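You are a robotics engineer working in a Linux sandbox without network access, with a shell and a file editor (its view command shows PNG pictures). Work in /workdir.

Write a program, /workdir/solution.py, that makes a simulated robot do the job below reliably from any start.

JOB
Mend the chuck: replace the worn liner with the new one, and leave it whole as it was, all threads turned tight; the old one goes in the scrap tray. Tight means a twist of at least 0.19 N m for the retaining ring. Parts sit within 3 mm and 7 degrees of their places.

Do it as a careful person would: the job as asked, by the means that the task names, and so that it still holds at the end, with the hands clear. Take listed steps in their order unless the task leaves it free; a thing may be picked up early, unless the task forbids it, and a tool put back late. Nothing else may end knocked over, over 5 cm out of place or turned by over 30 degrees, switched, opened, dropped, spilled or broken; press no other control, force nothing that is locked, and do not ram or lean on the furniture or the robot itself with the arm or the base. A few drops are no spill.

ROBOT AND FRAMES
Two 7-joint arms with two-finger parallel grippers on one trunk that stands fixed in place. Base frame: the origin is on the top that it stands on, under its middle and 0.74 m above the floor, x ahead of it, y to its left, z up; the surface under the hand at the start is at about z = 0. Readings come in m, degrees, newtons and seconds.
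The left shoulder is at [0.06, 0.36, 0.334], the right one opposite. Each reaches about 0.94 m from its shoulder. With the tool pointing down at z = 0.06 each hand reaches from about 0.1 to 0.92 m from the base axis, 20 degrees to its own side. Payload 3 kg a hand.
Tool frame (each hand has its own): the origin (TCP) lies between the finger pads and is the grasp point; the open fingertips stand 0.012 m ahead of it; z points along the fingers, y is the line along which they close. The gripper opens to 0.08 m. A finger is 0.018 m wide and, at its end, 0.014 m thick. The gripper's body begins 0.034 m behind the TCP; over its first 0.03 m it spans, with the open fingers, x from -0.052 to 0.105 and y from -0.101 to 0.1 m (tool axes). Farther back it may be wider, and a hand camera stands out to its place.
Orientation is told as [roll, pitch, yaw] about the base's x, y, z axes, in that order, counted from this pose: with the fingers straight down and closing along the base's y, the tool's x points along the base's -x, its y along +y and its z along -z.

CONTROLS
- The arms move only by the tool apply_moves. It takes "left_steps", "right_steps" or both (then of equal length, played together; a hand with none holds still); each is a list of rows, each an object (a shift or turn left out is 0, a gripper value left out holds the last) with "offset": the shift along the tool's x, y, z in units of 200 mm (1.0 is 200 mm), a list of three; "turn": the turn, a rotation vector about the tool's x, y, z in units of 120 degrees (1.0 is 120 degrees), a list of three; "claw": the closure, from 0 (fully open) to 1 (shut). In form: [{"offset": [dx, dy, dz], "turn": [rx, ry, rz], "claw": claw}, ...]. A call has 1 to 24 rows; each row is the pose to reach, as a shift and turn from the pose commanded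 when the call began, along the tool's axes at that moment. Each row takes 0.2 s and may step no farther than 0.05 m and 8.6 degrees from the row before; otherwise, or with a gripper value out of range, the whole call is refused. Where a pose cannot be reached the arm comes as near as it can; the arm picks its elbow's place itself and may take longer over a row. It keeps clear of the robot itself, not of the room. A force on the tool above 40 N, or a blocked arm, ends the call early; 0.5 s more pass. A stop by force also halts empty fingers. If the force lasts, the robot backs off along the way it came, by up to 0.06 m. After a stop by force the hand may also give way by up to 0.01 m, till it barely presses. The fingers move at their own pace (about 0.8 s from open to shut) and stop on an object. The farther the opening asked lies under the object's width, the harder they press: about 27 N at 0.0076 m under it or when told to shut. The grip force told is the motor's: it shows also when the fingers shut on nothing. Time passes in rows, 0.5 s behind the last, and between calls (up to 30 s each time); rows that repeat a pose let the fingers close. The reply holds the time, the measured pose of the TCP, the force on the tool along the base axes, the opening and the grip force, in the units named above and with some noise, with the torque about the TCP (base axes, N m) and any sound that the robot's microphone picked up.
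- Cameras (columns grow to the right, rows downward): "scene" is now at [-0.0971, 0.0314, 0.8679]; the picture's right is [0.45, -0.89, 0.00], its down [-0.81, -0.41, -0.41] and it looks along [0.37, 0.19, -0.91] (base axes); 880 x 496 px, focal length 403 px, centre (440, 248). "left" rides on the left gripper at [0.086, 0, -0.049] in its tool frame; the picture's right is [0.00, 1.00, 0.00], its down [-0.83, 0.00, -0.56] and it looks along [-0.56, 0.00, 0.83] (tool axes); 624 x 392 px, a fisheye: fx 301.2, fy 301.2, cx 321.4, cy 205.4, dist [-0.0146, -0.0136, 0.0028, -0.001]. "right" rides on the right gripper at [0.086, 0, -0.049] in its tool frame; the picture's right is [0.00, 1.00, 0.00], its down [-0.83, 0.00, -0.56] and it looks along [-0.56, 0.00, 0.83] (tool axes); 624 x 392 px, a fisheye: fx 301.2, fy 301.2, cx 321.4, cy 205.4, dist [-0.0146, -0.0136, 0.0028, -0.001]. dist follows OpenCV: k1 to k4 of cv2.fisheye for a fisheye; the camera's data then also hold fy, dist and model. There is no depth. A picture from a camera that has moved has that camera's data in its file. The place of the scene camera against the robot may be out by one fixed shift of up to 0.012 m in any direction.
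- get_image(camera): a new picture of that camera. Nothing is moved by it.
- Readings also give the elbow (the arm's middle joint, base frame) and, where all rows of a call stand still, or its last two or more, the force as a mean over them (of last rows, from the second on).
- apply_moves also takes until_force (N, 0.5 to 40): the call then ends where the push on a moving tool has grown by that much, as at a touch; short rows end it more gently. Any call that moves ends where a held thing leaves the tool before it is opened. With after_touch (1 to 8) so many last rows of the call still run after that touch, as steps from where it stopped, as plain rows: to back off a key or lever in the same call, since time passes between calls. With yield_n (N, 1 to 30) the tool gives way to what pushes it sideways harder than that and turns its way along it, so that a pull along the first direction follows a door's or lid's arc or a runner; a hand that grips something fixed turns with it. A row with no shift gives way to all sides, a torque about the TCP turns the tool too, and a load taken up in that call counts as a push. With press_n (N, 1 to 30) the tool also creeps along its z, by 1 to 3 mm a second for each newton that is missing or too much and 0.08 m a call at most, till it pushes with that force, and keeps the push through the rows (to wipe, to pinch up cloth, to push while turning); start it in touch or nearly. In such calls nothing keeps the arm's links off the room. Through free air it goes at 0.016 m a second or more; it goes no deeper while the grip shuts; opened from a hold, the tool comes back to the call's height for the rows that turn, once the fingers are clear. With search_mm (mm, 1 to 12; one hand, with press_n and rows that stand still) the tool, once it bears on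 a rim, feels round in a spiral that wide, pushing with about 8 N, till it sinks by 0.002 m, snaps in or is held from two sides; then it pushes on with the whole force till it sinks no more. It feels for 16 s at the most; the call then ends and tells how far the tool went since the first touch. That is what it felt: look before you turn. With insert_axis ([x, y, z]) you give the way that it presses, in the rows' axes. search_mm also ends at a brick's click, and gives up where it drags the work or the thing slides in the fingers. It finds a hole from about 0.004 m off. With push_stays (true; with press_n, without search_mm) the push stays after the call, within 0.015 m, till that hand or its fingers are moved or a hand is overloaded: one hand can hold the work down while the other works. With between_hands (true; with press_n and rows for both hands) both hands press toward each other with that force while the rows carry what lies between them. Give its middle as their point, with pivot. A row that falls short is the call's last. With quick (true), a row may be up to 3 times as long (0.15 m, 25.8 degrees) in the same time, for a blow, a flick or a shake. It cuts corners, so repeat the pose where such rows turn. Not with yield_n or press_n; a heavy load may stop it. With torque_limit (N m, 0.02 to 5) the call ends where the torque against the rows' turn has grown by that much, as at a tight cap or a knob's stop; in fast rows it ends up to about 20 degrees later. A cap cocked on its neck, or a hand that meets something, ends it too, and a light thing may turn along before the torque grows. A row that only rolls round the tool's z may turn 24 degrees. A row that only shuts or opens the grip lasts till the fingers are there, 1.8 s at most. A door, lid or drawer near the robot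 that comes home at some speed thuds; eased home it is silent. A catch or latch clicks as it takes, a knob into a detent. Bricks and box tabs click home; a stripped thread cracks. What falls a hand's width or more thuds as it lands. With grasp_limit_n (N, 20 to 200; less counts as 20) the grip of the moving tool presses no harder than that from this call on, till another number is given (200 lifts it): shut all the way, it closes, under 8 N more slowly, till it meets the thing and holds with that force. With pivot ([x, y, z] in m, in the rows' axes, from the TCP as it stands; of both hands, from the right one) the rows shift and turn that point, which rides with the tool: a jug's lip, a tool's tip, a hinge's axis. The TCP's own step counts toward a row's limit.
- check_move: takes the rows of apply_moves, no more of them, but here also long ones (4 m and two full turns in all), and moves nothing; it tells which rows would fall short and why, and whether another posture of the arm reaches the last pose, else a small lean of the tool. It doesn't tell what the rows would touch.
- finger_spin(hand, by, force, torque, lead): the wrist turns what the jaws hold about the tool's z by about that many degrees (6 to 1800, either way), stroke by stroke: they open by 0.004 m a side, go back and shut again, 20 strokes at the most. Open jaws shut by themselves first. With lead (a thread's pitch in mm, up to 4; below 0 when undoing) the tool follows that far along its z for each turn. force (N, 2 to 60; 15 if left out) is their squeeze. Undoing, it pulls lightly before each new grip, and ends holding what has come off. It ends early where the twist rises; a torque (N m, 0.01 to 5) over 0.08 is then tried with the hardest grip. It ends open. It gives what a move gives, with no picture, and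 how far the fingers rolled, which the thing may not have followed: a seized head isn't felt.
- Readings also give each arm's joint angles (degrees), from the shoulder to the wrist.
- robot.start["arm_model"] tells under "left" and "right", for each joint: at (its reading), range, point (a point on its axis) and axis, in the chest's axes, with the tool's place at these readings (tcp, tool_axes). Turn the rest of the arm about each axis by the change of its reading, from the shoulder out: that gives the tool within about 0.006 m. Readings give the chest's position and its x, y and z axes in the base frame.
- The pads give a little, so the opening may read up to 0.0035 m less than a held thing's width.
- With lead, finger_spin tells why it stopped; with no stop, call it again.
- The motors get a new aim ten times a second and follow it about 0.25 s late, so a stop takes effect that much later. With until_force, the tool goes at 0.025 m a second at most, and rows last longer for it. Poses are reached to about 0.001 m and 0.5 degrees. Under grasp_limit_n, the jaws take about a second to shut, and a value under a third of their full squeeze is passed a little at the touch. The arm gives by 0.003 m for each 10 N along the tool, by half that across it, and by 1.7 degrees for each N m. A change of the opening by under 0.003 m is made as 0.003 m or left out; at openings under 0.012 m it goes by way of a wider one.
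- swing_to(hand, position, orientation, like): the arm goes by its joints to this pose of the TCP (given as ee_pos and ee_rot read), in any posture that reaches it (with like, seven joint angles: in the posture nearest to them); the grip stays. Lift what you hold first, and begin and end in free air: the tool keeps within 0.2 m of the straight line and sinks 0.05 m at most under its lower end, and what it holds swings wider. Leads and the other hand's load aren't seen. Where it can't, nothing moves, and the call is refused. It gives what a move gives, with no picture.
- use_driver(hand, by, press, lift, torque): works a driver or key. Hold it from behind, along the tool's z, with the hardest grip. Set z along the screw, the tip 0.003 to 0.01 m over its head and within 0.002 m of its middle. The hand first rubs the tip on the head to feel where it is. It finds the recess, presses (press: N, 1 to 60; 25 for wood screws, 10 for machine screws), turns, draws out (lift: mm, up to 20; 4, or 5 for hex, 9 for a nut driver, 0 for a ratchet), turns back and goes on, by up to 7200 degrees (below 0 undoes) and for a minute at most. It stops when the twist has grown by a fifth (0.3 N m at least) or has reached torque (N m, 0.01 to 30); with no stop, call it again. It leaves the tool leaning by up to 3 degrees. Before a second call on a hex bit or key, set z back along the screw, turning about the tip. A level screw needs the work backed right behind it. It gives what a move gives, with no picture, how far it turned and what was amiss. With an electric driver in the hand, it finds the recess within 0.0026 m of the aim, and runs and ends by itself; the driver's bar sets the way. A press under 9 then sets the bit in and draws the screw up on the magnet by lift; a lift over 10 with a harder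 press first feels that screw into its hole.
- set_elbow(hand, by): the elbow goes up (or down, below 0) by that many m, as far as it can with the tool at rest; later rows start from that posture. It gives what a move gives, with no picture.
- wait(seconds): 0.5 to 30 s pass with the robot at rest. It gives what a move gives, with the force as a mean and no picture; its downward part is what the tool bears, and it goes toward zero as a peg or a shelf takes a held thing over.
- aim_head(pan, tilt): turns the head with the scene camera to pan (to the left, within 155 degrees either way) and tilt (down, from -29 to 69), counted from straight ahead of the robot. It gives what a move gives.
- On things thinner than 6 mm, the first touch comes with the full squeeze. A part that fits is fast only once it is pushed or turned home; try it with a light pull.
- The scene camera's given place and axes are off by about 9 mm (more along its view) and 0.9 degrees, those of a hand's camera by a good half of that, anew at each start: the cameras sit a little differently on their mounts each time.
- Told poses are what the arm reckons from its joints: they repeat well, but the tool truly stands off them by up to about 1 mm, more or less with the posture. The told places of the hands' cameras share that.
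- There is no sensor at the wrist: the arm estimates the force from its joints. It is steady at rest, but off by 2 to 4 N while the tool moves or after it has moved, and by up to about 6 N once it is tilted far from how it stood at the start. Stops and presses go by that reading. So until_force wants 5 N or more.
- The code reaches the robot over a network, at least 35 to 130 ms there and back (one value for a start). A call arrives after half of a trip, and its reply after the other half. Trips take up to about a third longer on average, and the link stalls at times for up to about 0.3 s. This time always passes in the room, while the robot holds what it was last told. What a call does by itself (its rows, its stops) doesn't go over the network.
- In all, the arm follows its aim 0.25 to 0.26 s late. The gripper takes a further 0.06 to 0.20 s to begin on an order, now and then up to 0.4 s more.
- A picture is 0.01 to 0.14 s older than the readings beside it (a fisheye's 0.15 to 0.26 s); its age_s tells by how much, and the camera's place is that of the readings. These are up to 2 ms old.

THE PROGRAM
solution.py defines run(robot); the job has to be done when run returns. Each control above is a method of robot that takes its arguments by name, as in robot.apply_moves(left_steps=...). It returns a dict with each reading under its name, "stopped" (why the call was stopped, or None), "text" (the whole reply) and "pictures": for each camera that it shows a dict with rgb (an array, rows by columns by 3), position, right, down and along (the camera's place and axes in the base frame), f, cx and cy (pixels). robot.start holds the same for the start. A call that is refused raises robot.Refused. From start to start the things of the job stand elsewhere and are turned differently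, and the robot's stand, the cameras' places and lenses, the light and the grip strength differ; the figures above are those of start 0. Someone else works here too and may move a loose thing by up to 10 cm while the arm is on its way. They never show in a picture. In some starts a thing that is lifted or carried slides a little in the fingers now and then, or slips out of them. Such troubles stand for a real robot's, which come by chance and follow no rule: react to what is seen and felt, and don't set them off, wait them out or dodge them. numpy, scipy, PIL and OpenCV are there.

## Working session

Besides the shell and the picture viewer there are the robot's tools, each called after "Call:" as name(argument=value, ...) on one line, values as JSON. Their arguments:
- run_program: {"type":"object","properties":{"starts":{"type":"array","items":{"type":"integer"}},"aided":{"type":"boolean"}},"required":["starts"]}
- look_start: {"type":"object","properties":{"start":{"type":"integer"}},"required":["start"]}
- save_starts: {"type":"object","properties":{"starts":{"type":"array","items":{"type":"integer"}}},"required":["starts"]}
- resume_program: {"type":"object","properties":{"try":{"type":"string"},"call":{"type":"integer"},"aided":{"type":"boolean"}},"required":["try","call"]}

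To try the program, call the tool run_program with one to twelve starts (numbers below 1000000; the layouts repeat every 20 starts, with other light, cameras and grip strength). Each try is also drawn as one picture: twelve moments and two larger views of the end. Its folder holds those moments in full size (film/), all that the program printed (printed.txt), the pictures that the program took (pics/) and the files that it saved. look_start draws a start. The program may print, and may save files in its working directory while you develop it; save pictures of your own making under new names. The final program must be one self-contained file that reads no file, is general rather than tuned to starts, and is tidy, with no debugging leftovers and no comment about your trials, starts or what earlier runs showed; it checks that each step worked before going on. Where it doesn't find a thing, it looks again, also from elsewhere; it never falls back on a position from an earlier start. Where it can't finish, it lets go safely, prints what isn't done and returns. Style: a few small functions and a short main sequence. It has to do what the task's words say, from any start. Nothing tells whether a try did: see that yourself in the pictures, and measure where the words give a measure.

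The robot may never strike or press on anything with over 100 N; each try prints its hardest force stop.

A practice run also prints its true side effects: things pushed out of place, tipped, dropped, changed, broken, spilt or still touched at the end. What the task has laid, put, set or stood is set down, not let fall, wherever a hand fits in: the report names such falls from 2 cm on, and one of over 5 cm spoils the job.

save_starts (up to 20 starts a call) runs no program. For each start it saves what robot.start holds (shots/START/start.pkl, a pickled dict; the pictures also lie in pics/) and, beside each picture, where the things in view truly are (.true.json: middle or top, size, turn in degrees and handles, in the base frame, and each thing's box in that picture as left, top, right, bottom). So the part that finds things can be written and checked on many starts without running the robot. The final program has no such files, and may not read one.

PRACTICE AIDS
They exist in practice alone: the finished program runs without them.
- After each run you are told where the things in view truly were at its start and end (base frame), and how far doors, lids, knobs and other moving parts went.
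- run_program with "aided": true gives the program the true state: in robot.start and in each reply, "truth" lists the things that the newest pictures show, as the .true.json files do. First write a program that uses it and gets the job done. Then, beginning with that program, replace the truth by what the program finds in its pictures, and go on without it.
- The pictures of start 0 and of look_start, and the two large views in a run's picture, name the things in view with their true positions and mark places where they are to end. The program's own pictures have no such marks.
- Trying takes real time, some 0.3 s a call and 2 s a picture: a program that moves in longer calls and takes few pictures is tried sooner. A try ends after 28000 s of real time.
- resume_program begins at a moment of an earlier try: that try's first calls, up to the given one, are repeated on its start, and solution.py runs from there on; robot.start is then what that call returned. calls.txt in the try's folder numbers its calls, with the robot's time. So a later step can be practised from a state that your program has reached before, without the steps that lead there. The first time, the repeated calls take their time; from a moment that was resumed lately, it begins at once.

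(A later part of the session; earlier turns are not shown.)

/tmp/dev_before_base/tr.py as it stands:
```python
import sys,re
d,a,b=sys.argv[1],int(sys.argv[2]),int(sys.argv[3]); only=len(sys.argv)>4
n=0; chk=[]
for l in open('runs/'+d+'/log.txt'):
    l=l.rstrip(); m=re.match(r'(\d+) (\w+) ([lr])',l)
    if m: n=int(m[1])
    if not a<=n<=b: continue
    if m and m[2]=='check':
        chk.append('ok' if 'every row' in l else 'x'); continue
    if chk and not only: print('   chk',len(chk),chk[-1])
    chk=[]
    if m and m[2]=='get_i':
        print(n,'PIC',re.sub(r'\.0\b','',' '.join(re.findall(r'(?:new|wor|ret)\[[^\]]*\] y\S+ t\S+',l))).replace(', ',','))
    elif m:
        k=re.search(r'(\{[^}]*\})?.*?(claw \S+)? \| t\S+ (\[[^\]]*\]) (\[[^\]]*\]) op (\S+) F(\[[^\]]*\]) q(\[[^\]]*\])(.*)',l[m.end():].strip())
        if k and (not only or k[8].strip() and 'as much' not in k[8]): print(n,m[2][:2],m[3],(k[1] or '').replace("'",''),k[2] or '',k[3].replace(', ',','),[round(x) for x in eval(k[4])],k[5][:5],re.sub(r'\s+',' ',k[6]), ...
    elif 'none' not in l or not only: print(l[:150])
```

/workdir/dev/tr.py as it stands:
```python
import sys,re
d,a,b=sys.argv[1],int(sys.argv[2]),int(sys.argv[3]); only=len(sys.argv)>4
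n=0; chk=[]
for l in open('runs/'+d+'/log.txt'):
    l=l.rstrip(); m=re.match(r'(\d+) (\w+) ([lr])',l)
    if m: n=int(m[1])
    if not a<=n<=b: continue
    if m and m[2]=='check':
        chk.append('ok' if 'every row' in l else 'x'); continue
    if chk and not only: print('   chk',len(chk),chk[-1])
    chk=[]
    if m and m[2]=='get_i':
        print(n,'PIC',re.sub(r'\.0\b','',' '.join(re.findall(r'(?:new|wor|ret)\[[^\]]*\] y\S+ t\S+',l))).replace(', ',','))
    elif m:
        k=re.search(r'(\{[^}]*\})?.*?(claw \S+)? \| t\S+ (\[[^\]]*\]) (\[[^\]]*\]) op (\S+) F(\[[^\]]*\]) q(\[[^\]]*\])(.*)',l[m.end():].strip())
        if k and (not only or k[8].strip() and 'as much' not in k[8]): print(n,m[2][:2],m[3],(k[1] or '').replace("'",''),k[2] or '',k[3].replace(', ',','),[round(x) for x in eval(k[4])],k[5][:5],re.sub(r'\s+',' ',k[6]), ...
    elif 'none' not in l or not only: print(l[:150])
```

Call:
run_program(starts=[221,224,225,226,227,228,229,230,231,232,233,234])

```text
start 221: the program ran to its end; ended at 400 s after 189 calls; force stops 2, the hardest at 40 N; side effects: none; picture: runs/042_start221/film.png
truly, at the start (base frame, m): new liner middle [0.231, -0.244, 0.013], turned 7.0 degrees; retaining ring middle [0.18, -0.04, 0.077], turned -90.0 degrees; worn liner middle [0.18, -0.04, 0.073], turned -90.0 degrees; scrap tray top [0.177, 0.135, 0.004], turned -61.0 degrees; leaflet middle [0.448, 0.053, 0.133], turned -91.0 degrees; serviced bin middle [0.482, -0.58, 0.038], turned -92.0 degrees; scrap tray middle [0.177, 0.135, 0.014], turned -61.0 degrees
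truly, at the end (base frame, m): new liner middle [0.18, -0.04, 0.073], turned 29.0 degrees; retaining ring middle [0.18, -0.04, 0.077], turned -96.0 degrees; worn liner middle [0.18, 0.135, 0.017], turned -30.0 degrees; scrap tray top [0.177, 0.135, 0.004], turned -61.0 degrees
the chuck is mended @189

start 224: the program ran to its end; ended at 380 s after 187 calls; force stops 0; side effects: none; picture: runs/042_start224/film.png
truly, at the start (base frame, m): new liner middle [0.365, -0.089, 0.013], turned 85.0 degrees; retaining ring middle [0.28, -0.04, 0.077], turned -90.0 degrees; worn liner middle [0.28, -0.04, 0.073], turned -90.0 degrees; scrap tray top [0.185, 0.154, 0.004], turned -77.0 degrees; leaflet middle [0.551, 0.02, 0.133], turned -93.0 degrees
truly, at the end (base frame, m): new liner middle [0.28, -0.04, 0.073], turned 90.0 degrees; retaining ring middle [0.28, -0.04, 0.077], turned -98.0 degrees; worn liner middle [0.188, 0.156, 0.017], turned -29.0 degrees; scrap tray top [0.185, 0.155, 0.004], turned -77.0 degrees
the chuck is mended @187

start 225: the program ran to its end; ended at 362 s after 176 calls; force stops 0; side effects: none; picture: runs/042_start225/film.png
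truly, at the start (base frame, m): new liner middle [0.326, -0.04, 0.013], turned 93.0 degrees; retaining ring middle [0.28, -0.14, 0.077], turned -90.0 degrees; worn liner middle [0.28, -0.14, 0.073], turned -90.0 degrees; scrap tray top [0.13, -0.102, 0.004], turned -103.0 degrees; leaflet middle [0.526, -0.237, 0.133], turned -109.0 degrees
truly, at the end (base frame, m): new liner middle [0.28, -0.14, 0.073], turned 91.0 degrees; retaining ring middle [0.28, -0.14, 0.077], turned -87.0 degrees; worn liner middle [0.131, -0.105, 0.017], turned -149.0 degrees; scrap tray top [0.13, -0.102, 0.004], turned -103.0 degrees
the chuck is mended @176

start 226: the program ran to its end; ended at 396 s after 198 calls; force stops 0; side effects: none; picture: runs/042_start226/film.png
truly, at the start (base frame, m): new liner middle [0.434, -0.053, 0.013], turned 116.0 degrees; retaining ring middle [0.33, -0.09, 0.077], turned -90.0 degrees; worn liner middle [0.33, -0.09, 0.073], turned -90.0 degrees; scrap tray top [0.238, 0.082, 0.004], turned -52.0 degrees; leaflet middle [0.627, -0.071, 0.133], turned -85.0 degrees; serviced bin middle [0.632, -0.63, 0.038], turned -92.0 degrees
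truly, at the end (base frame, m): new liner middle [0.33, -0.09, 0.073], turned 89.0 degrees; retaining ring middle [0.33, -0.09, 0.077], turned -81.0 degrees; worn liner middle [0.239, 0.08, 0.017], turned -150.0 degrees; scrap tray top [0.238, 0.082, 0.004], turned -52.0 degrees
the chuck is mended @198

start 227: the program ran to its end; ended at 442 s after 250 calls; force stops 0; side effects: none; picture: runs/042_start227/film.png
truly, at the start (base frame, m): new liner middle [0.142, -0.226, 0.013], turned 89.0 degrees; retaining ring middle [0.23, -0.09, 0.077], turned -90.0 degrees; worn liner middle [0.23, -0.09, 0.073], turned -90.0 degrees; scrap tray top [0.255, 0.143, 0.004], turned -114.0 degrees; leaflet middle [0.456, -0.214, 0.133], turned -86.0 degrees; serviced bin middle [0.532, -0.63, 0.038], turned -92.0 degrees
truly, at the end (base frame, m): new liner middle [0.23, -0.09, 0.073], turned 150.0 degrees; retaining ring middle [0.23, -0.09, 0.077], turned -94.0 degrees; worn liner middle [0.256, 0.142, 0.017], turned -60.0 degrees; scrap tray top [0.255, 0.144, 0.004], turned -114.0 degrees
the chuck is mended @250

start 228: the program ran to its end; ended at 392 s after 191 calls; force stops 1, the hardest at 40 N; side effects: none; picture: runs/042_start228/film.png
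truly, at the start (base frame, m): new liner middle [0.285, -0.236, 0.013], turned 76.0 degrees; retaining ring middle [0.33, -0.09, 0.077], turned -90.0 degrees; worn liner middle [0.33, -0.09, 0.073], turned -90.0 degrees; scrap tray top [0.222, 0.076, 0.004], turned -70.0 degrees; leaflet middle [0.584, -0.108, 0.133], turned -105.0 degrees; serviced bin middle [0.632, -0.63, 0.038], turned -92.0 degrees; waiting bin middle [0.64, 0.46, 0.038], turned -87.0 degrees
truly, at the end (base frame, m): new liner middle [0.33, -0.09, 0.073], turned 91.0 degrees; retaining ring middle [0.33, -0.09, 0.077], turned -29.0 degrees; worn liner middle [0.223, 0.074, 0.017], turned -121.0 degrees; scrap tray top [0.222, 0.076, 0.004], turned -70.0 degrees
the chuck is mended @191

start 229: the program ran to its end; ended at 393 s after 193 calls; force stops 0; side effects: none; picture: runs/042_start229/film.png
truly, at the start (base frame, m): new liner middle [0.411, -0.063, 0.013], turned 45.0 degrees; retaining ring middle [0.33, -0.09, 0.077], turned -90.0 degrees; worn liner middle [0.33, -0.09, 0.073], turned -90.0 degrees; scrap tray top [0.242, 0.145, 0.004], turned -98.0 degrees; leaflet middle [0.601, 0.005, 0.133], turned -99.0 degrees; waiting bin middle [0.64, 0.46, 0.038], turned -87.0 degrees; scrap tray middle [0.242, 0.145, 0.014], turned -98.0 degrees
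truly, at the end (base frame, m): new liner middle [0.33, -0.09, 0.073], turned 31.0 degrees; retaining ring middle [0.33, -0.09, 0.077], turned -71.0 degrees; worn liner middle [0.244, 0.143, 0.017], turned 0.0 degrees; scrap tray top [0.242, 0.145, 0.004], turned -98.0 degrees
the chuck is mended @193

start 230: the program ran to its end; ended at 376 s after 186 calls; force stops 0; side effects: none; picture: runs/042_start230/film.png
truly, at the start (base frame, m): new liner middle [0.416, -0.13, 0.013], turned -176.0 degrees; retaining ring middle [0.33, -0.14, 0.077], turned -90.0 degrees; worn liner middle [0.33, -0.14, 0.073], turned -90.0 degrees; scrap tray top [0.332, 0.083, 0.004], turned -65.0 degrees; leaflet middle [0.579, -0.18, 0.133], turned -90.0 degrees; scrap tray middle [0.332, 0.083, 0.014], turned -65.0 degrees; waiting bin middle [0.64, 0.41, 0.038], turned -87.0 degrees; serviced bin middle [0.632, -0.68, 0.038], turned -92.0 degrees
truly, at the end (base frame, m): new liner middle [0.33, -0.14, 0.073], turned 150.0 degrees; retaining ring middle [0.33, -0.14, 0.077], turned -88.0 degrees; worn liner middle [0.333, 0.084, 0.017], turned -120.0 degrees; scrap tray top [0.333, 0.083, 0.004], turned -65.0 degrees
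the chuck is mended @186

start 231: the program ran to its end; ended at 417 s after 206 calls; force stops 0; side effects: none; picture: runs/042_start231/film.png
truly, at the start (base frame, m): new liner middle [0.312, -0.107, 0.013], turned 104.0 degrees; retaining ring middle [0.33, 0.01, 0.077], turned -90.0 degrees; worn liner middle [0.33, 0.01, 0.073], turned -90.0 degrees; scrap tray top [0.256, 0.267, 0.004], turned -124.0 degrees; leaflet middle [0.556, -0.019, 0.133], turned -86.0 degrees; waiting bin middle [0.64, 0.56, 0.038], turned -87.0 degrees; scrap tray middle [0.256, 0.267, 0.014], turned -124.0 degrees
truly, at the end (base frame, m): new liner middle [0.33, 0.01, 0.073], turned 90.0 degrees; retaining ring middle [0.33, 0.01, 0.077], turned -60.0 degrees; worn liner middle [0.257, 0.265, 0.017], turned -90.0 degrees; scrap tray top [0.256, 0.267, 0.004], turned -124.0 degrees
fit_new_liner: the fingers missed the new liner @138
the chuck is mended @206

start 232: the program ran to its end; ended at 377 s after 185 calls; force stops 1, the hardest at 40 N; side effects: none; picture: runs/042_start232/film.png
truly, at the start (base frame, m): new liner middle [0.29, -0.138, 0.013], turned -110.0 degrees; retaining ring middle [0.33, 0.11, 0.077], turned -90.0 degrees; worn liner middle [0.33, 0.11, 0.073], turned -90.0 degrees; scrap tray top [0.238, 0.217, 0.004], turned -72.0 degrees; leaflet middle [0.574, 0.129, 0.133], turned -85.0 degrees; waiting bin middle [0.64, 0.66, 0.038], turned -87.0 degrees; serviced bin middle [0.632, -0.43, 0.038], turned -92.0 degrees; scrap tray middle [0.238, 0.217, 0.014], turned -72.0 degrees
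truly, at the end (base frame, m): new liner middle [0.33, 0.11, 0.073], turned -89.0 degrees; retaining ring middle [0.33, 0.11, 0.077], turned -115.0 degrees; worn liner middle [0.24, 0.216, 0.017], turned -29.0 degrees; scrap tray top [0.238, 0.217, 0.004], turned -72.0 degrees
the chuck is mended @185

start 233: the program ran to its end; ended at 388 s after 188 calls; force stops 0; side effects: none; picture: runs/042_start233/film.png
truly, at the start (base frame, m): new liner middle [0.301, 0.032, 0.013], turned 59.0 degrees; retaining ring middle [0.23, -0.04, 0.077], turned -90.0 degrees; worn liner middle [0.23, -0.04, 0.073], turned -90.0 degrees; scrap tray top [0.209, 0.212, 0.004], turned -73.0 degrees; leaflet middle [0.497, -0.006, 0.133], turned -105.0 degrees; waiting bin middle [0.54, 0.51, 0.038], turned -87.0 degrees; scrap tray middle [0.209, 0.212, 0.014], turned -73.0 degrees
truly, at the end (base frame, m): new liner middle [0.23, -0.04, 0.073], turned 90.0 degrees; retaining ring middle [0.23, -0.04, 0.077], turned -86.0 degrees; worn liner middle [0.211, 0.213, 0.017], turned -30.0 degrees; scrap tray top [0.209, 0.212, 0.004], turned -73.0 degrees
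the chuck is mended @188

start 234: the program ran to its end; ended at 449 s after 212 calls; force stops 0; side effects: none; picture: runs/042_start234/film.png
truly, at the start (base frame, m): new liner middle [0.271, -0.155, 0.013], turned 140.0 degrees; retaining ring middle [0.33, 0.01, 0.077], turned -90.0 degrees; worn liner middle [0.33, 0.01, 0.073], turned -90.0 degrees; scrap tray top [0.204, 0.199, 0.004], turned -53.0 degrees; leaflet middle [0.582, 0.047, 0.133], turned -79.0 degrees; waiting bin middle [0.64, 0.56, 0.038], turned -87.0 degrees
truly, at the end (base frame, m): new liner middle [0.33, 0.01, 0.073], turned 150.0 degrees; retaining ring middle [0.33, 0.01, 0.077], turned -95.0 degrees; worn liner middle [0.205, 0.2, 0.017], turned -149.0 degrees; scrap tray top [0.205, 0.2, 0.004], turned -53.0 degrees
the chuck is mended @212
```

```bash
cd /workdir; python3 dev/tr.py 042_start231 128 146 | cut -c1-170;  for s in 221 228 232; do grep -B1 -A1 "passed its limit" runs/042_start$s/log.txt | cut -c1-200; done
```

```text
   chk 1 ok
129 ap l   [0.3111,-0.1077,0.1211] [0, 0, -107] 0.080 [0 0 1] [ 55 17 6 132 -3 32 -43] 
130 PIC 
   LOOK new liner [ 0.3115 -0.1064  0.013 ] yaw43.2 lean0 moved 1.5
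   chk 1 ok
132 ap l  claw 0.26 [0.3112,-0.1076,0.1212] [0, 0, -107] 0.059 [0 0 1] [ 55 17 6 132 -3 31 -43] 
133 ap l   [0.3115,-0.1064,0.083] [0, 0, -47] 0.059 [0 2 0] [ 68 22 -6 131 6 26 10] 
134 ap l   [0.3116,-0.1065,0.0817] [0, 0, -47] 0.059 [0 2 0] [ 68 22 -6 131 6 26 10] 
135 PIC 
   LOOK new liner [ 0.311  -0.1067  0.013 ] yaw-16.7 lean0 moved 0.6
136 ap l   [0.3106,-0.1066,0.0818] [0, 0, -47] 0.059 [0 2 0] [ 68 22 -6 131 6 26 10] 
137 ap l {until_force: 9}  [0.311,-0.107,0.0274] [0, 0, -46] 0.059 [1 0 1] [ 68 30 -6 129 9 20 8] 
138 ap l  claw 1.00 [0.3109,-0.1068,0.027] [0, 0, -46] 0.000 [1 0 1] [ 68 30 -6 129 9 20 8] 
## fit_new_liner: the fingers missed the new liner
139 ap l  claw 0.03 [0.3109,-0.1068,0.0269] [0, 0, -46] 0.077 [1 0 0] [ 68 30 -6 129 9 20 8] 
   chk 1 ok
141 ap l   [0.311,-0.1068,0.1203] [0, 0, -107] 0.077 [ 0 -1 0] [ 54 17 8 132 -4 31 -42] 
142 PIC 
   LOOK new liner [ 0.4038 -0.1063  0.013 ] yaw41.5 lean0 moved 92.8
   chk 1 ok
144 ap l  claw 0.26 [0.3109,-0.1071,0.12] [0, 0, -107] 0.058 [ 0 -1 0] [ 54 17 8 132 -4 31 -42] 
145 ap l   [0.4038,-0.1067,0.0779] [0, 0, 12] 0.058 [ 0 1 -1] [ 71 30 -17 120 17 32 53] 
146 ap l   [0.4037,-0.1067,0.078] [0, 0, 11] 0.058 [0 1 0] [ 71 30 -17 120 17 32 53] 
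106 apply r {'until_force': 9} n19 d[-0.  0. 55.] w[0. 0. 0.]  | t183 [0.1804, -0.0409, 0.0912] [0.1, 0.0, 119.8] op 0.0590 F[1 1 0] q[ 65   0   4 166   0  14 -51] 
107 apply r  n1 d[0 0 0] w[0 0 0] claw 1.00 | t184 [0.1801, -0.0409, 0.092] [0.3, 0.1, 119.9] op 0.0223 F[-1  0  5] q[ 65  -1   4 166   1  15 -51] STOP 1 (right hand): F passed its limit at 40 N (the 
108 apply r {'until_force': 15} n7 d[  0.    0.1 -20. ] w[ 0. -0. -0.]  | t186 [0.1802, -0.0417, 0.1109] [0.4, 0.1, 119.9] op 0.0220 F[ 0  2 -3] q[ 65  -5   4 167   2  19 -52] 
--
135 apply l {'until_force': 9} n19 d[-0. -0. 55.] w[-0.  0.  0.]  | t224 [0.2317, -0.2442, 0.0233] [-0.3, 0.0, -142.3] op 0.0595 F[-1  1  0] q[ 67  42   7 107  -8  32 -63] 
136 apply l  n1 d[0 0 0] w[0 0 0] claw 1.00 | t226 [0.2324, -0.2446, 0.0267] [0.1, 0.0, -142.1] op 0.0222 F[1 1 3] q[ 67  41   7 107  -8  32 -62] STOP 1 (left hand): F passed its limit at 40 N (the re
137 apply l {'until_force': 15} n7 d[  0.   0. -20.] w[ 0. -0.  0.]  | t228 [0.2313, -0.2444, 0.0457] [-0.1, 0.0, -142.2] op 0.0222 F[ 0  0 -1] q[ 67  39   7 108  -8  34 -63] 
111 apply r {'until_force': 9} n19 d[-0.  0. 55.] w[0. 0. 0.]  | t191 [0.3295, -0.0902, 0.0909] [-0.1, -0.3, 60.5] op 0.0589 F[ 2  0 -1] q[ 38   4   7 160  -2  16 -14] 
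112 apply r  n1 d[0 0 0] w[0 0 0] claw 1.00 | t192 [0.3292, -0.0901, 0.092] [0.2, -0.2, 60.6] op 0.0222 F[ 2 -1  2] q[ 38   4   7 159  -1  16 -15] STOP 1 (right hand): F passed its limit at 40 N (the 
113 apply r {'until_force': 15} n7 d[ -0.1   0.1 -20. ] w[0. 0. 0.]  | t194 [0.3296, -0.0902, 0.1114] [0.0, -0.3, 60.6] op 0.0218 F[ 0  1 -2] q[ 38   0   7 160   0  20 -16] 
164 apply r  n1 d[-0.3  0.1 -0.1] w[0. 0. 0.]  | t263 [0.3296, 0.1084, 0.1137] [-0.3, 0.0, 105.3] op 0.0556 F[ 1 -1 -1] q[ 60  19   0 130   0  31 -45] 
165 apply r {'until_force': 5} n13 d[ 0.  -0.  37.5] w[ 0. -0. -0.]  | t266 [0.3293, 0.1094, 0.0853] [-0.2, 0.0, 105.2] op 0.0558 F[ 2  1 -3] q[ 60  23   0 129   0  28 -45] STOP 12 (right hand): F pas
166 apply r  n1 d[0 0 0] w[0 0 0] claw 0.05 | t267 [0.3293, 0.1094, 0.0853] [-0.2, 0.0, 105.2] op 0.0758 F[ 1 -1  0] q[ 60  23   0 129  -1  28 -45] 
```

Call:
run_program(starts=[235,236,237,238,239,240,241,242,243,244,245,246])

```text
start 235: the program ran to its end; ended at 396 s after 194 calls; force stops 0; side effects: none; picture: runs/043_start235/film.png
truly, at the start (base frame, m): new liner middle [0.222, -0.048, 0.013], turned -31.0 degrees; retaining ring middle [0.33, -0.09, 0.077], turned -90.0 degrees; worn liner middle [0.33, -0.09, 0.073], turned -90.0 degrees; scrap tray top [0.255, 0.159, 0.004], turned -73.0 degrees; leaflet middle [0.59, 0.003, 0.133], turned -98.0 degrees; scrap tray middle [0.255, 0.159, 0.014], turned -73.0 degrees
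truly, at the end (base frame, m): new liner middle [0.33, -0.09, 0.073], turned -30.0 degrees; retaining ring middle [0.33, -0.09, 0.077], turned -69.0 degrees; worn liner middle [0.255, 0.158, 0.017], turned -120.0 degrees; scrap tray top [0.256, 0.16, 0.004], turned -73.0 degrees
the chuck is mended @194

start 236: the program ran to its end; ended at 373 s after 183 calls; force stops 1, the hardest at 40 N; side effects: none; picture: runs/043_start236/film.png
truly, at the start (base frame, m): new liner middle [0.39, 0.084, 0.013], turned 18.0 degrees; retaining ring middle [0.33, 0.01, 0.077], turned -90.0 degrees; worn liner middle [0.33, 0.01, 0.073], turned -90.0 degrees; scrap tray top [0.277, 0.239, 0.004], turned -123.0 degrees; leaflet middle [0.552, -0.006, 0.133], turned -97.0 degrees; waiting bin middle [0.64, 0.56, 0.038], turned -87.0 degrees; scrap tray middle [0.277, 0.239, 0.014], turned -123.0 degrees
truly, at the end (base frame, m): new liner middle [0.33, 0.01, 0.073], turned -30.0 degrees; retaining ring middle [0.33, 0.01, 0.077], turned -60.0 degrees; worn liner middle [0.279, 0.238, 0.017], turned -90.0 degrees; scrap tray top [0.277, 0.239, 0.004], turned -123.0 degrees
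the chuck is mended @183

start 237: the program ran to its end; ended at 477 s after 273 calls; force stops 0; side effects: none; picture: runs/043_start237/film.png
truly, at the start (base frame, m): new liner middle [0.133, -0.25, 0.013], turned -10.0 degrees; retaining ring middle [0.23, 0.01, 0.077], turned -90.0 degrees; worn liner middle [0.23, 0.01, 0.073], turned -90.0 degrees; scrap tray top [0.221, 0.216, 0.004], turned -102.0 degrees; leaflet middle [0.479, -0.013, 0.133], turned -70.0 degrees; serviced bin middle [0.532, -0.53, 0.038], turned -92.0 degrees; scrap tray middle [0.221, 0.216, 0.014], turned -102.0 degrees
truly, at the end (base frame, m): new liner middle [0.23, 0.01, 0.073], turned -89.0 degrees; retaining ring middle [0.23, 0.01, 0.077], turned 5.0 degrees; worn liner middle [0.224, 0.214, 0.017], turned -60.0 degrees; scrap tray top [0.221, 0.217, 0.004], turned -102.0 degrees
the chuck is mended @273

start 238: the program ran to its end; ended at 372 s after 176 calls; force stops 0; side effects: none; picture: runs/043_start238/film.png
truly, at the start (base frame, m): new liner middle [0.281, 0.149, 0.013], turned 7.0 degrees; retaining ring middle [0.33, 0.06, 0.077], turned -90.0 degrees; worn liner middle [0.33, 0.06, 0.073], turned -90.0 degrees; scrap tray top [0.322, 0.281, 0.004], turned -72.0 degrees; leaflet middle [0.584, -0.074, 0.133], turned -83.0 degrees; waiting bin middle [0.64, 0.61, 0.038], turned -87.0 degrees; scrap tray middle [0.322, 0.281, 0.014], turned -72.0 degrees
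truly, at the end (base frame, m): new liner middle [0.33, 0.06, 0.073], turned 30.0 degrees; retaining ring middle [0.33, 0.06, 0.077], turned -88.0 degrees; worn liner middle [0.326, 0.282, 0.017], turned -30.0 degrees; scrap tray top [0.322, 0.282, 0.004], turned -72.0 degrees
the chuck is mended @176

start 239: the program ran to its end; ended at 391 s after 188 calls; force stops 0; side effects: none; picture: runs/043_start239/film.png
truly, at the start (base frame, m): new liner middle [0.215, -0.297, 0.013], turned 53.0 degrees; retaining ring middle [0.28, -0.09, 0.077], turned -90.0 degrees; worn liner middle [0.28, -0.09, 0.073], turned -90.0 degrees; scrap tray top [0.155, 0.015, 0.004], turned -104.0 degrees; leaflet middle [0.521, -0.054, 0.133], turned -99.0 degrees; serviced bin middle [0.582, -0.63, 0.038], turned -92.0 degrees
truly, at the end (base frame, m): new liner middle [0.28, -0.09, 0.073], turned 89.0 degrees; retaining ring middle [0.28, -0.09, 0.077], turned -78.0 degrees; worn liner middle [0.158, 0.015, 0.017], turned -149.0 degrees; scrap tray top [0.155, 0.015, 0.004], turned -104.0 degrees
the chuck is mended @188

start 240: the program ran to its end; ended at 380 s after 185 calls; force stops 0; side effects: none; picture: runs/043_start240/film.png
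truly, at the start (base frame, m): new liner middle [0.175, 0.049, 0.013], turned 94.0 degrees; retaining ring middle [0.33, 0.06, 0.077], turned -90.0 degrees; worn liner middle [0.33, 0.06, 0.073], turned -90.0 degrees; scrap tray top [0.304, 0.318, 0.004], turned -53.0 degrees; leaflet middle [0.555, 0.04, 0.133], turned -97.0 degrees; waiting bin middle [0.64, 0.61, 0.038], turned -87.0 degrees; scrap tray middle [0.304, 0.318, 0.014], turned -53.0 degrees
truly, at the end (base frame, m): new liner middle [0.33, 0.06, 0.073], turned 91.0 degrees; retaining ring middle [0.33, 0.06, 0.077], turned 32.0 degrees; worn liner middle [0.3, 0.317, 0.017], turned -150.0 degrees; scrap tray top [0.304, 0.319, 0.004], turned -53.0 degrees
the chuck is mended @185

start 241: the program ran to its end; ended at 406 s after 190 calls; force stops 0; side effects: none; picture: runs/043_start241/film.png
truly, at the start (base frame, m): new liner middle [0.231, -0.244, 0.013], turned 7.0 degrees; retaining ring middle [0.18, -0.04, 0.077], turned -90.0 degrees; worn liner middle [0.18, -0.04, 0.073], turned -90.0 degrees; scrap tray top [0.177, 0.135, 0.004], turned -61.0 degrees; leaflet middle [0.448, 0.053, 0.133], turned -91.0 degrees; serviced bin middle [0.482, -0.58, 0.038], turned -92.0 degrees
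truly, at the end (base frame, m): new liner middle [0.18, -0.04, 0.073], turned 29.0 degrees; retaining ring middle [0.18, -0.04, 0.077], turned -111.0 degrees; worn liner middle [0.179, 0.136, 0.017], turned -30.0 degrees; scrap tray top [0.177, 0.136, 0.004], turned -61.0 degrees
the chuck is mended @190

start 242: the program ran to its end; ended at 397 s after 199 calls; force stops 0; side effects: none; picture: runs/043_start242/film.png
truly, at the start (base frame, m): new liner middle [0.21, -0.113, 0.013], turned -5.0 degrees; retaining ring middle [0.33, -0.09, 0.077], turned -90.0 degrees; worn liner middle [0.33, -0.09, 0.073], turned -90.0 degrees; scrap tray top [0.31, 0.068, 0.004], turned -114.0 degrees; leaflet middle [0.584, 0.034, 0.133], turned -76.0 degrees; scrap tray middle [0.31, 0.068, 0.014], turned -114.0 degrees; serviced bin middle [0.632, -0.63, 0.038], turned -92.0 degrees
truly, at the end (base frame, m): new liner middle [0.33, -0.09, 0.073], turned -29.0 degrees; retaining ring middle [0.33, -0.09, 0.077], turned -97.0 degrees; worn liner middle [0.309, 0.069, 0.017], turned -1.0 degrees; scrap tray top [0.31, 0.067, 0.004], turned -114.0 degrees
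the chuck is mended @199

start 243: the program ran to its end; ended at 402 s after 201 calls; force stops 0; side effects: none; picture: runs/043_start243/film.png
truly, at the start (base frame, m): new liner middle [0.184, -0.154, 0.013], turned -124.0 degrees; retaining ring middle [0.28, -0.09, 0.077], turned -90.0 degrees; worn liner middle [0.28, -0.09, 0.073], turned -90.0 degrees; scrap tray top [0.194, 0.07, 0.004], turned -95.0 degrees; leaflet middle [0.571, -0.133, 0.133], turned -85.0 degrees; serviced bin middle [0.582, -0.63, 0.038], turned -92.0 degrees
truly, at the end (base frame, m): new liner middle [0.28, -0.09, 0.073], turned -150.0 degrees; retaining ring middle [0.28, -0.09, 0.077], turned -79.0 degrees; worn liner middle [0.197, 0.07, 0.017], turned -60.0 degrees; scrap tray top [0.194, 0.07, 0.004], turned -95.0 degrees
the chuck is mended @201

start 244: the program ran to its end; ended at 402 s after 195 calls; force stops 0; side effects: none; picture: runs/043_start244/film.png
truly, at the start (base frame, m): new liner middle [0.365, -0.089, 0.013], turned 85.0 degrees; retaining ring middle [0.28, -0.04, 0.077], turned -90.0 degrees; worn liner middle [0.28, -0.04, 0.073], turned -90.0 degrees; scrap tray top [0.185, 0.154, 0.004], turned -77.0 degrees; leaflet middle [0.551, 0.02, 0.133], turned -93.0 degrees; serviced bin middle [0.582, -0.58, 0.038], turned -92.0 degrees; waiting bin middle [0.59, 0.51, 0.038], turned -87.0 degrees
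truly, at the end (base frame, m): new liner middle [0.28, -0.04, 0.073], turned 90.0 degrees; retaining ring middle [0.28, -0.04, 0.077], turned -73.0 degrees; worn liner middle [0.188, 0.155, 0.017], turned -30.0 degrees; scrap tray top [0.186, 0.155, 0.004], turned -77.0 degrees
the chuck is mended @195

start 245: the program ran to its end; ended at 383 s after 178 calls; force stops 0; side effects: none; picture: runs/043_start245/film.png
truly, at the start (base frame, m): new liner middle [0.326, -0.04, 0.013], turned 93.0 degrees; retaining ring middle [0.28, -0.14, 0.077], turned -90.0 degrees; worn liner middle [0.28, -0.14, 0.073], turned -90.0 degrees; scrap tray top [0.13, -0.102, 0.004], turned -103.0 degrees; leaflet middle [0.526, -0.237, 0.133], turned -109.0 degrees; serviced bin middle [0.582, -0.68, 0.038], turned -92.0 degrees
truly, at the end (base frame, m): new liner middle [0.28, -0.14, 0.073], turned 90.0 degrees; retaining ring middle [0.28, -0.14, 0.077], turned -120.0 degrees; worn liner middle [0.133, -0.103, 0.017], turned -150.0 degrees; scrap tray top [0.13, -0.102, 0.004], turned -103.0 degrees
the chuck is mended @178

start 246: the program ran to its end; ended at 420 s after 193 calls; force stops 0; side effects: none; picture: runs/043_start246/film.png
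truly, at the start (base frame, m): new liner middle [0.434, -0.053, 0.013], turned 116.0 degrees; retaining ring middle [0.33, -0.09, 0.077], turned -90.0 degrees; worn liner middle [0.33, -0.09, 0.073], turned -90.0 degrees; scrap tray top [0.238, 0.082, 0.004], turned -52.0 degrees; leaflet middle [0.627, -0.071, 0.133], turned -85.0 degrees; waiting bin middle [0.64, 0.46, 0.038], turned -87.0 degrees; scrap tray middle [0.238, 0.082, 0.014], turned -52.0 degrees; serviced bin middle [0.632, -0.63, 0.038], turned -92.0 degrees
truly, at the end (base frame, m): new liner middle [0.33, -0.09, 0.073], turned 150.0 degrees; retaining ring middle [0.33, -0.09, 0.077], turned -68.0 degrees; worn liner middle [0.24, 0.081, 0.017], turned -150.0 degrees; scrap tray top [0.238, 0.082, 0.004], turned -52.0 degrees
the chuck is mended @193
```

Call:
run_program(starts=[247,248,249,250,251,252,253,254,255,256,257,258])

```text
start 247: the program ran to its end; ended at 441 s after 288 calls; force stops 0; side effects: none; picture: runs/044_start247/film.png
truly, at the start (base frame, m): new liner middle [0.142, -0.226, 0.013], turned 89.0 degrees; retaining ring middle [0.23, -0.09, 0.077], turned -90.0 degrees; worn liner middle [0.23, -0.09, 0.073], turned -90.0 degrees; scrap tray top [0.255, 0.143, 0.004], turned -114.0 degrees; leaflet middle [0.456, -0.214, 0.133], turned -86.0 degrees; scrap tray middle [0.255, 0.143, 0.014], turned -114.0 degrees; serviced bin middle [0.532, -0.63, 0.038], turned -92.0 degrees; waiting bin middle [0.54, 0.46, 0.038], turned -87.0 degrees
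truly, at the end (base frame, m): new liner middle [0.23, -0.09, 0.073], turned 91.0 degrees; retaining ring middle [0.23, -0.09, 0.077], turned -98.0 degrees; worn liner middle [0.257, 0.144, 0.017], turned -59.0 degrees; scrap tray top [0.255, 0.144, 0.004], turned -114.0 degrees
fit_new_liner: the left hand was held up: out of reach @132
fit_new_liner: the left hand was held up: out of reach @166
the chuck is mended @288

start 248: the program ran to its end; ended at 461 s after 232 calls; force stops 1, the hardest at 40 N; side effects: none; picture: runs/044_start248/film.png
truly, at the start (base frame, m): new liner middle [0.285, -0.236, 0.013], turned 76.0 degrees; retaining ring middle [0.33, -0.09, 0.077], turned -90.0 degrees; worn liner middle [0.33, -0.09, 0.073], turned -90.0 degrees; scrap tray top [0.222, 0.076, 0.004], turned -70.0 degrees; leaflet middle [0.584, -0.108, 0.133], turned -105.0 degrees; serviced bin middle [0.632, -0.63, 0.038], turned -92.0 degrees
truly, at the end (base frame, m): new liner middle [0.33, -0.09, 0.073], turned 90.0 degrees; retaining ring middle [0.33, -0.09, 0.077], turned -32.0 degrees; worn liner middle [0.219, 0.068, 0.021], turned -90.0 degrees; scrap tray top [0.223, 0.076, 0.004], turned -70.0 degrees
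take_ring_off: something is under the ring @92
put: something is under the ring @100
the chuck is mended @232

start 249: the program ran to its end; ended at 393 s after 189 calls; force stops 1, the hardest at 40 N; side effects: none; picture: runs/044_start249/film.png
truly, at the start (base frame, m): new liner middle [0.411, -0.063, 0.013], turned 45.0 degrees; retaining ring middle [0.33, -0.09, 0.077], turned -90.0 degrees; worn liner middle [0.33, -0.09, 0.073], turned -90.0 degrees; scrap tray top [0.242, 0.145, 0.004], turned -98.0 degrees; leaflet middle [0.601, 0.005, 0.133], turned -99.0 degrees; waiting bin middle [0.64, 0.46, 0.038], turned -87.0 degrees; serviced bin middle [0.632, -0.63, 0.038], turned -92.0 degrees
truly, at the end (base frame, m): new liner middle [0.33, -0.09, 0.073], turned 30.0 degrees; retaining ring middle [0.33, -0.09, 0.077], turned -97.0 degrees; worn liner middle [0.243, 0.145, 0.017], turned -60.0 degrees; scrap tray top [0.242, 0.145, 0.004], turned -98.0 degrees
the chuck is mended @189

start 250: the program ran to its end; ended at 376 s after 186 calls; force stops 0; side effects: none; picture: runs/044_start250/film.png
truly, at the start (base frame, m): new liner middle [0.416, -0.13, 0.013], turned -176.0 degrees; retaining ring middle [0.33, -0.14, 0.077], turned -90.0 degrees; worn liner middle [0.33, -0.14, 0.073], turned -90.0 degrees; scrap tray top [0.332, 0.083, 0.004], turned -65.0 degrees; leaflet middle [0.579, -0.18, 0.133], turned -90.0 degrees; scrap tray middle [0.332, 0.083, 0.014], turned -65.0 degrees; waiting bin middle [0.64, 0.41, 0.038], turned -87.0 degrees
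truly, at the end (base frame, m): new liner middle [0.33, -0.14, 0.073], turned 150.0 degrees; retaining ring middle [0.33, -0.14, 0.077], turned -86.0 degrees; worn liner middle [0.335, 0.085, 0.017], turned -120.0 degrees; scrap tray top [0.333, 0.083, 0.004], turned -65.0 degrees
the chuck is mended @186

start 251: the program ran to its end; ended at 383 s after 193 calls; force stops 0; side effects: none; picture: runs/044_start251/film.png
truly, at the start (base frame, m): new liner middle [0.312, -0.107, 0.013], turned 104.0 degrees; retaining ring middle [0.33, 0.01, 0.077], turned -90.0 degrees; worn liner middle [0.33, 0.01, 0.073], turned -90.0 degrees; scrap tray top [0.256, 0.267, 0.004], turned -124.0 degrees; leaflet middle [0.556, -0.019, 0.133], turned -86.0 degrees; waiting bin middle [0.64, 0.56, 0.038], turned -87.0 degrees
truly, at the end (base frame, m): new liner middle [0.33, 0.01, 0.073], turned 90.0 degrees; retaining ring middle [0.33, 0.01, 0.077], turned -60.0 degrees; worn liner middle [0.257, 0.265, 0.017], turned -89.0 degrees; scrap tray top [0.256, 0.267, 0.004], turned -124.0 degrees
the chuck is mended @193

start 252: the program ran to its end; ended at 367 s after 186 calls; force stops 0; side effects: none; picture: runs/044_start252/film.png
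truly, at the start (base frame, m): new liner middle [0.29, -0.138, 0.013], turned -110.0 degrees; retaining ring middle [0.33, 0.11, 0.077], turned -90.0 degrees; worn liner middle [0.33, 0.11, 0.073], turned -90.0 degrees; scrap tray top [0.238, 0.217, 0.004], turned -72.0 degrees; leaflet middle [0.574, 0.129, 0.133], turned -85.0 degrees; waiting bin middle [0.64, 0.66, 0.038], turned -87.0 degrees
truly, at the end (base frame, m): new liner middle [0.33, 0.11, 0.073], turned -90.0 degrees; retaining ring middle [0.33, 0.11, 0.077], turned -85.0 degrees; worn liner middle [0.24, 0.217, 0.017], turned -29.0 degrees; scrap tray top [0.238, 0.217, 0.004], turned -72.0 degrees
the chuck is mended @186

start 253: the program ran to its end; ended at 400 s after 188 calls; force stops 0; side effects: none; picture: runs/044_start253/film.png
truly, at the start (base frame, m): new liner middle [0.301, 0.032, 0.013], turned 59.0 degrees; retaining ring middle [0.23, -0.04, 0.077], turned -90.0 degrees; worn liner middle [0.23, -0.04, 0.073], turned -90.0 degrees; scrap tray top [0.209, 0.212, 0.004], turned -73.0 degrees; leaflet middle [0.497, -0.006, 0.133], turned -105.0 degrees; waiting bin middle [0.54, 0.51, 0.038], turned -87.0 degrees; scrap tray middle [0.209, 0.212, 0.014], turned -73.0 degrees
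truly, at the end (base frame, m): new liner middle [0.23, -0.04, 0.073], turned 90.0 degrees; retaining ring middle [0.23, -0.04, 0.077], turned -86.0 degrees; worn liner middle [0.213, 0.213, 0.017], turned -30.0 degrees; scrap tray top [0.21, 0.213, 0.004], turned -73.0 degrees
the chuck is mended @188

start 254: the program ran to its end; ended at 446 s after 210 calls; force stops 1, the hardest at 40 N; side effects: none; picture: runs/044_start254/film.png
truly, at the start (base frame, m): new liner middle [0.271, -0.155, 0.013], turned 140.0 degrees; retaining ring middle [0.33, 0.01, 0.077], turned -90.0 degrees; worn liner middle [0.33, 0.01, 0.073], turned -90.0 degrees; scrap tray top [0.204, 0.199, 0.004], turned -53.0 degrees; leaflet middle [0.582, 0.047, 0.133], turned -79.0 degrees; waiting bin middle [0.64, 0.56, 0.038], turned -87.0 degrees; serviced bin middle [0.632, -0.53, 0.038], turned -92.0 degrees
truly, at the end (base frame, m): new liner middle [0.33, 0.01, 0.073], turned 151.0 degrees; retaining ring middle [0.33, 0.01, 0.077], turned -86.0 degrees; worn liner middle [0.205, 0.198, 0.017], turned -150.0 degrees; scrap tray top [0.204, 0.2, 0.004], turned -53.0 degrees
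the chuck is mended @210

start 255: the program ran to its end; ended at 398 s after 188 calls; force stops 0; side effects: none; picture: runs/044_start255/film.png
truly, at the start (base frame, m): new liner middle [0.222, -0.048, 0.013], turned -31.0 degrees; retaining ring middle [0.33, -0.09, 0.077], turned -90.0 degrees; worn liner middle [0.33, -0.09, 0.073], turned -90.0 degrees; scrap tray top [0.255, 0.159, 0.004], turned -73.0 degrees; leaflet middle [0.59, 0.003, 0.133], turned -98.0 degrees; serviced bin middle [0.632, -0.63, 0.038], turned -92.0 degrees; scrap tray middle [0.255, 0.159, 0.014], turned -73.0 degrees
truly, at the end (base frame, m): new liner middle [0.33, -0.09, 0.073], turned -31.0 degrees; retaining ring middle [0.33, -0.09, 0.077], turned -99.0 degrees; worn liner middle [0.257, 0.159, 0.017], turned -30.0 degrees; scrap tray top [0.255, 0.159, 0.004], turned -73.0 degrees
the chuck is mended @188

start 256: the program ran to its end; ended at 399 s after 206 calls; force stops 1, the hardest at 40 N; side effects: none; picture: runs/044_start256/film.png
truly, at the start (base frame, m): new liner middle [0.39, 0.084, 0.013], turned 18.0 degrees; retaining ring middle [0.33, 0.01, 0.077], turned -90.0 degrees; worn liner middle [0.33, 0.01, 0.073], turned -90.0 degrees; scrap tray top [0.277, 0.239, 0.004], turned -123.0 degrees; leaflet middle [0.552, -0.006, 0.133], turned -97.0 degrees; scrap tray middle [0.277, 0.239, 0.014], turned -123.0 degrees; waiting bin middle [0.64, 0.56, 0.038], turned -87.0 degrees
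truly, at the end (base frame, m): new liner middle [0.33, 0.01, 0.073], turned 30.0 degrees; retaining ring middle [0.33, 0.01, 0.077], turned -58.0 degrees; worn liner middle [0.28, 0.237, 0.017], turned -89.0 degrees; scrap tray top [0.278, 0.239, 0.004], turned -123.0 degrees
scrap_worn_liner: the worn liner slipped out of the fingers @116
the chuck is mended @206

start 257: the program ran to its end; ended at 497 s after 273 calls; force stops 0; side effects: none; picture: runs/044_start257/film.png
truly, at the start (base frame, m): new liner middle [0.133, -0.251, 0.013], turned -10.0 degrees; retaining ring middle [0.23, 0.01, 0.077], turned -90.0 degrees; worn liner middle [0.23, 0.01, 0.073], turned -90.0 degrees; scrap tray top [0.221, 0.216, 0.004], turned -102.0 degrees; leaflet middle [0.479, -0.013, 0.133], turned -70.0 degrees; serviced bin middle [0.532, -0.53, 0.038], turned -92.0 degrees; waiting bin middle [0.54, 0.56, 0.038], turned -87.0 degrees; scrap tray middle [0.221, 0.216, 0.014], turned -102.0 degrees
truly, at the end (base frame, m): new liner middle [0.23, 0.01, 0.073], turned 91.0 degrees; retaining ring middle [0.23, 0.01, 0.077], turned -126.0 degrees; worn liner middle [0.224, 0.216, 0.017], turned -60.0 degrees; scrap tray top [0.222, 0.217, 0.004], turned -102.0 degrees
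the chuck is mended @273

start 258: the program ran to its end; ended at 363 s after 176 calls; force stops 1, the hardest at 40 N; side effects: none; picture: runs/044_start258/film.png
truly, at the start (base frame, m): new liner middle [0.281, 0.149, 0.013], turned 7.0 degrees; retaining ring middle [0.33, 0.06, 0.077], turned -90.0 degrees; worn liner middle [0.33, 0.06, 0.073], turned -90.0 degrees; scrap tray top [0.322, 0.281, 0.004], turned -72.0 degrees; leaflet middle [0.584, -0.074, 0.133], turned -83.0 degrees; waiting bin middle [0.64, 0.61, 0.038], turned -87.0 degrees; scrap tray middle [0.322, 0.281, 0.014], turned -72.0 degrees
truly, at the end (base frame, m): new liner middle [0.33, 0.06, 0.073], turned 30.0 degrees; retaining ring middle [0.33, 0.06, 0.077], turned -85.0 degrees; worn liner middle [0.325, 0.281, 0.017], turned -30.0 degrees; scrap tray top [0.322, 0.282, 0.004], turned -72.0 degrees
the chuck is mended @176
```

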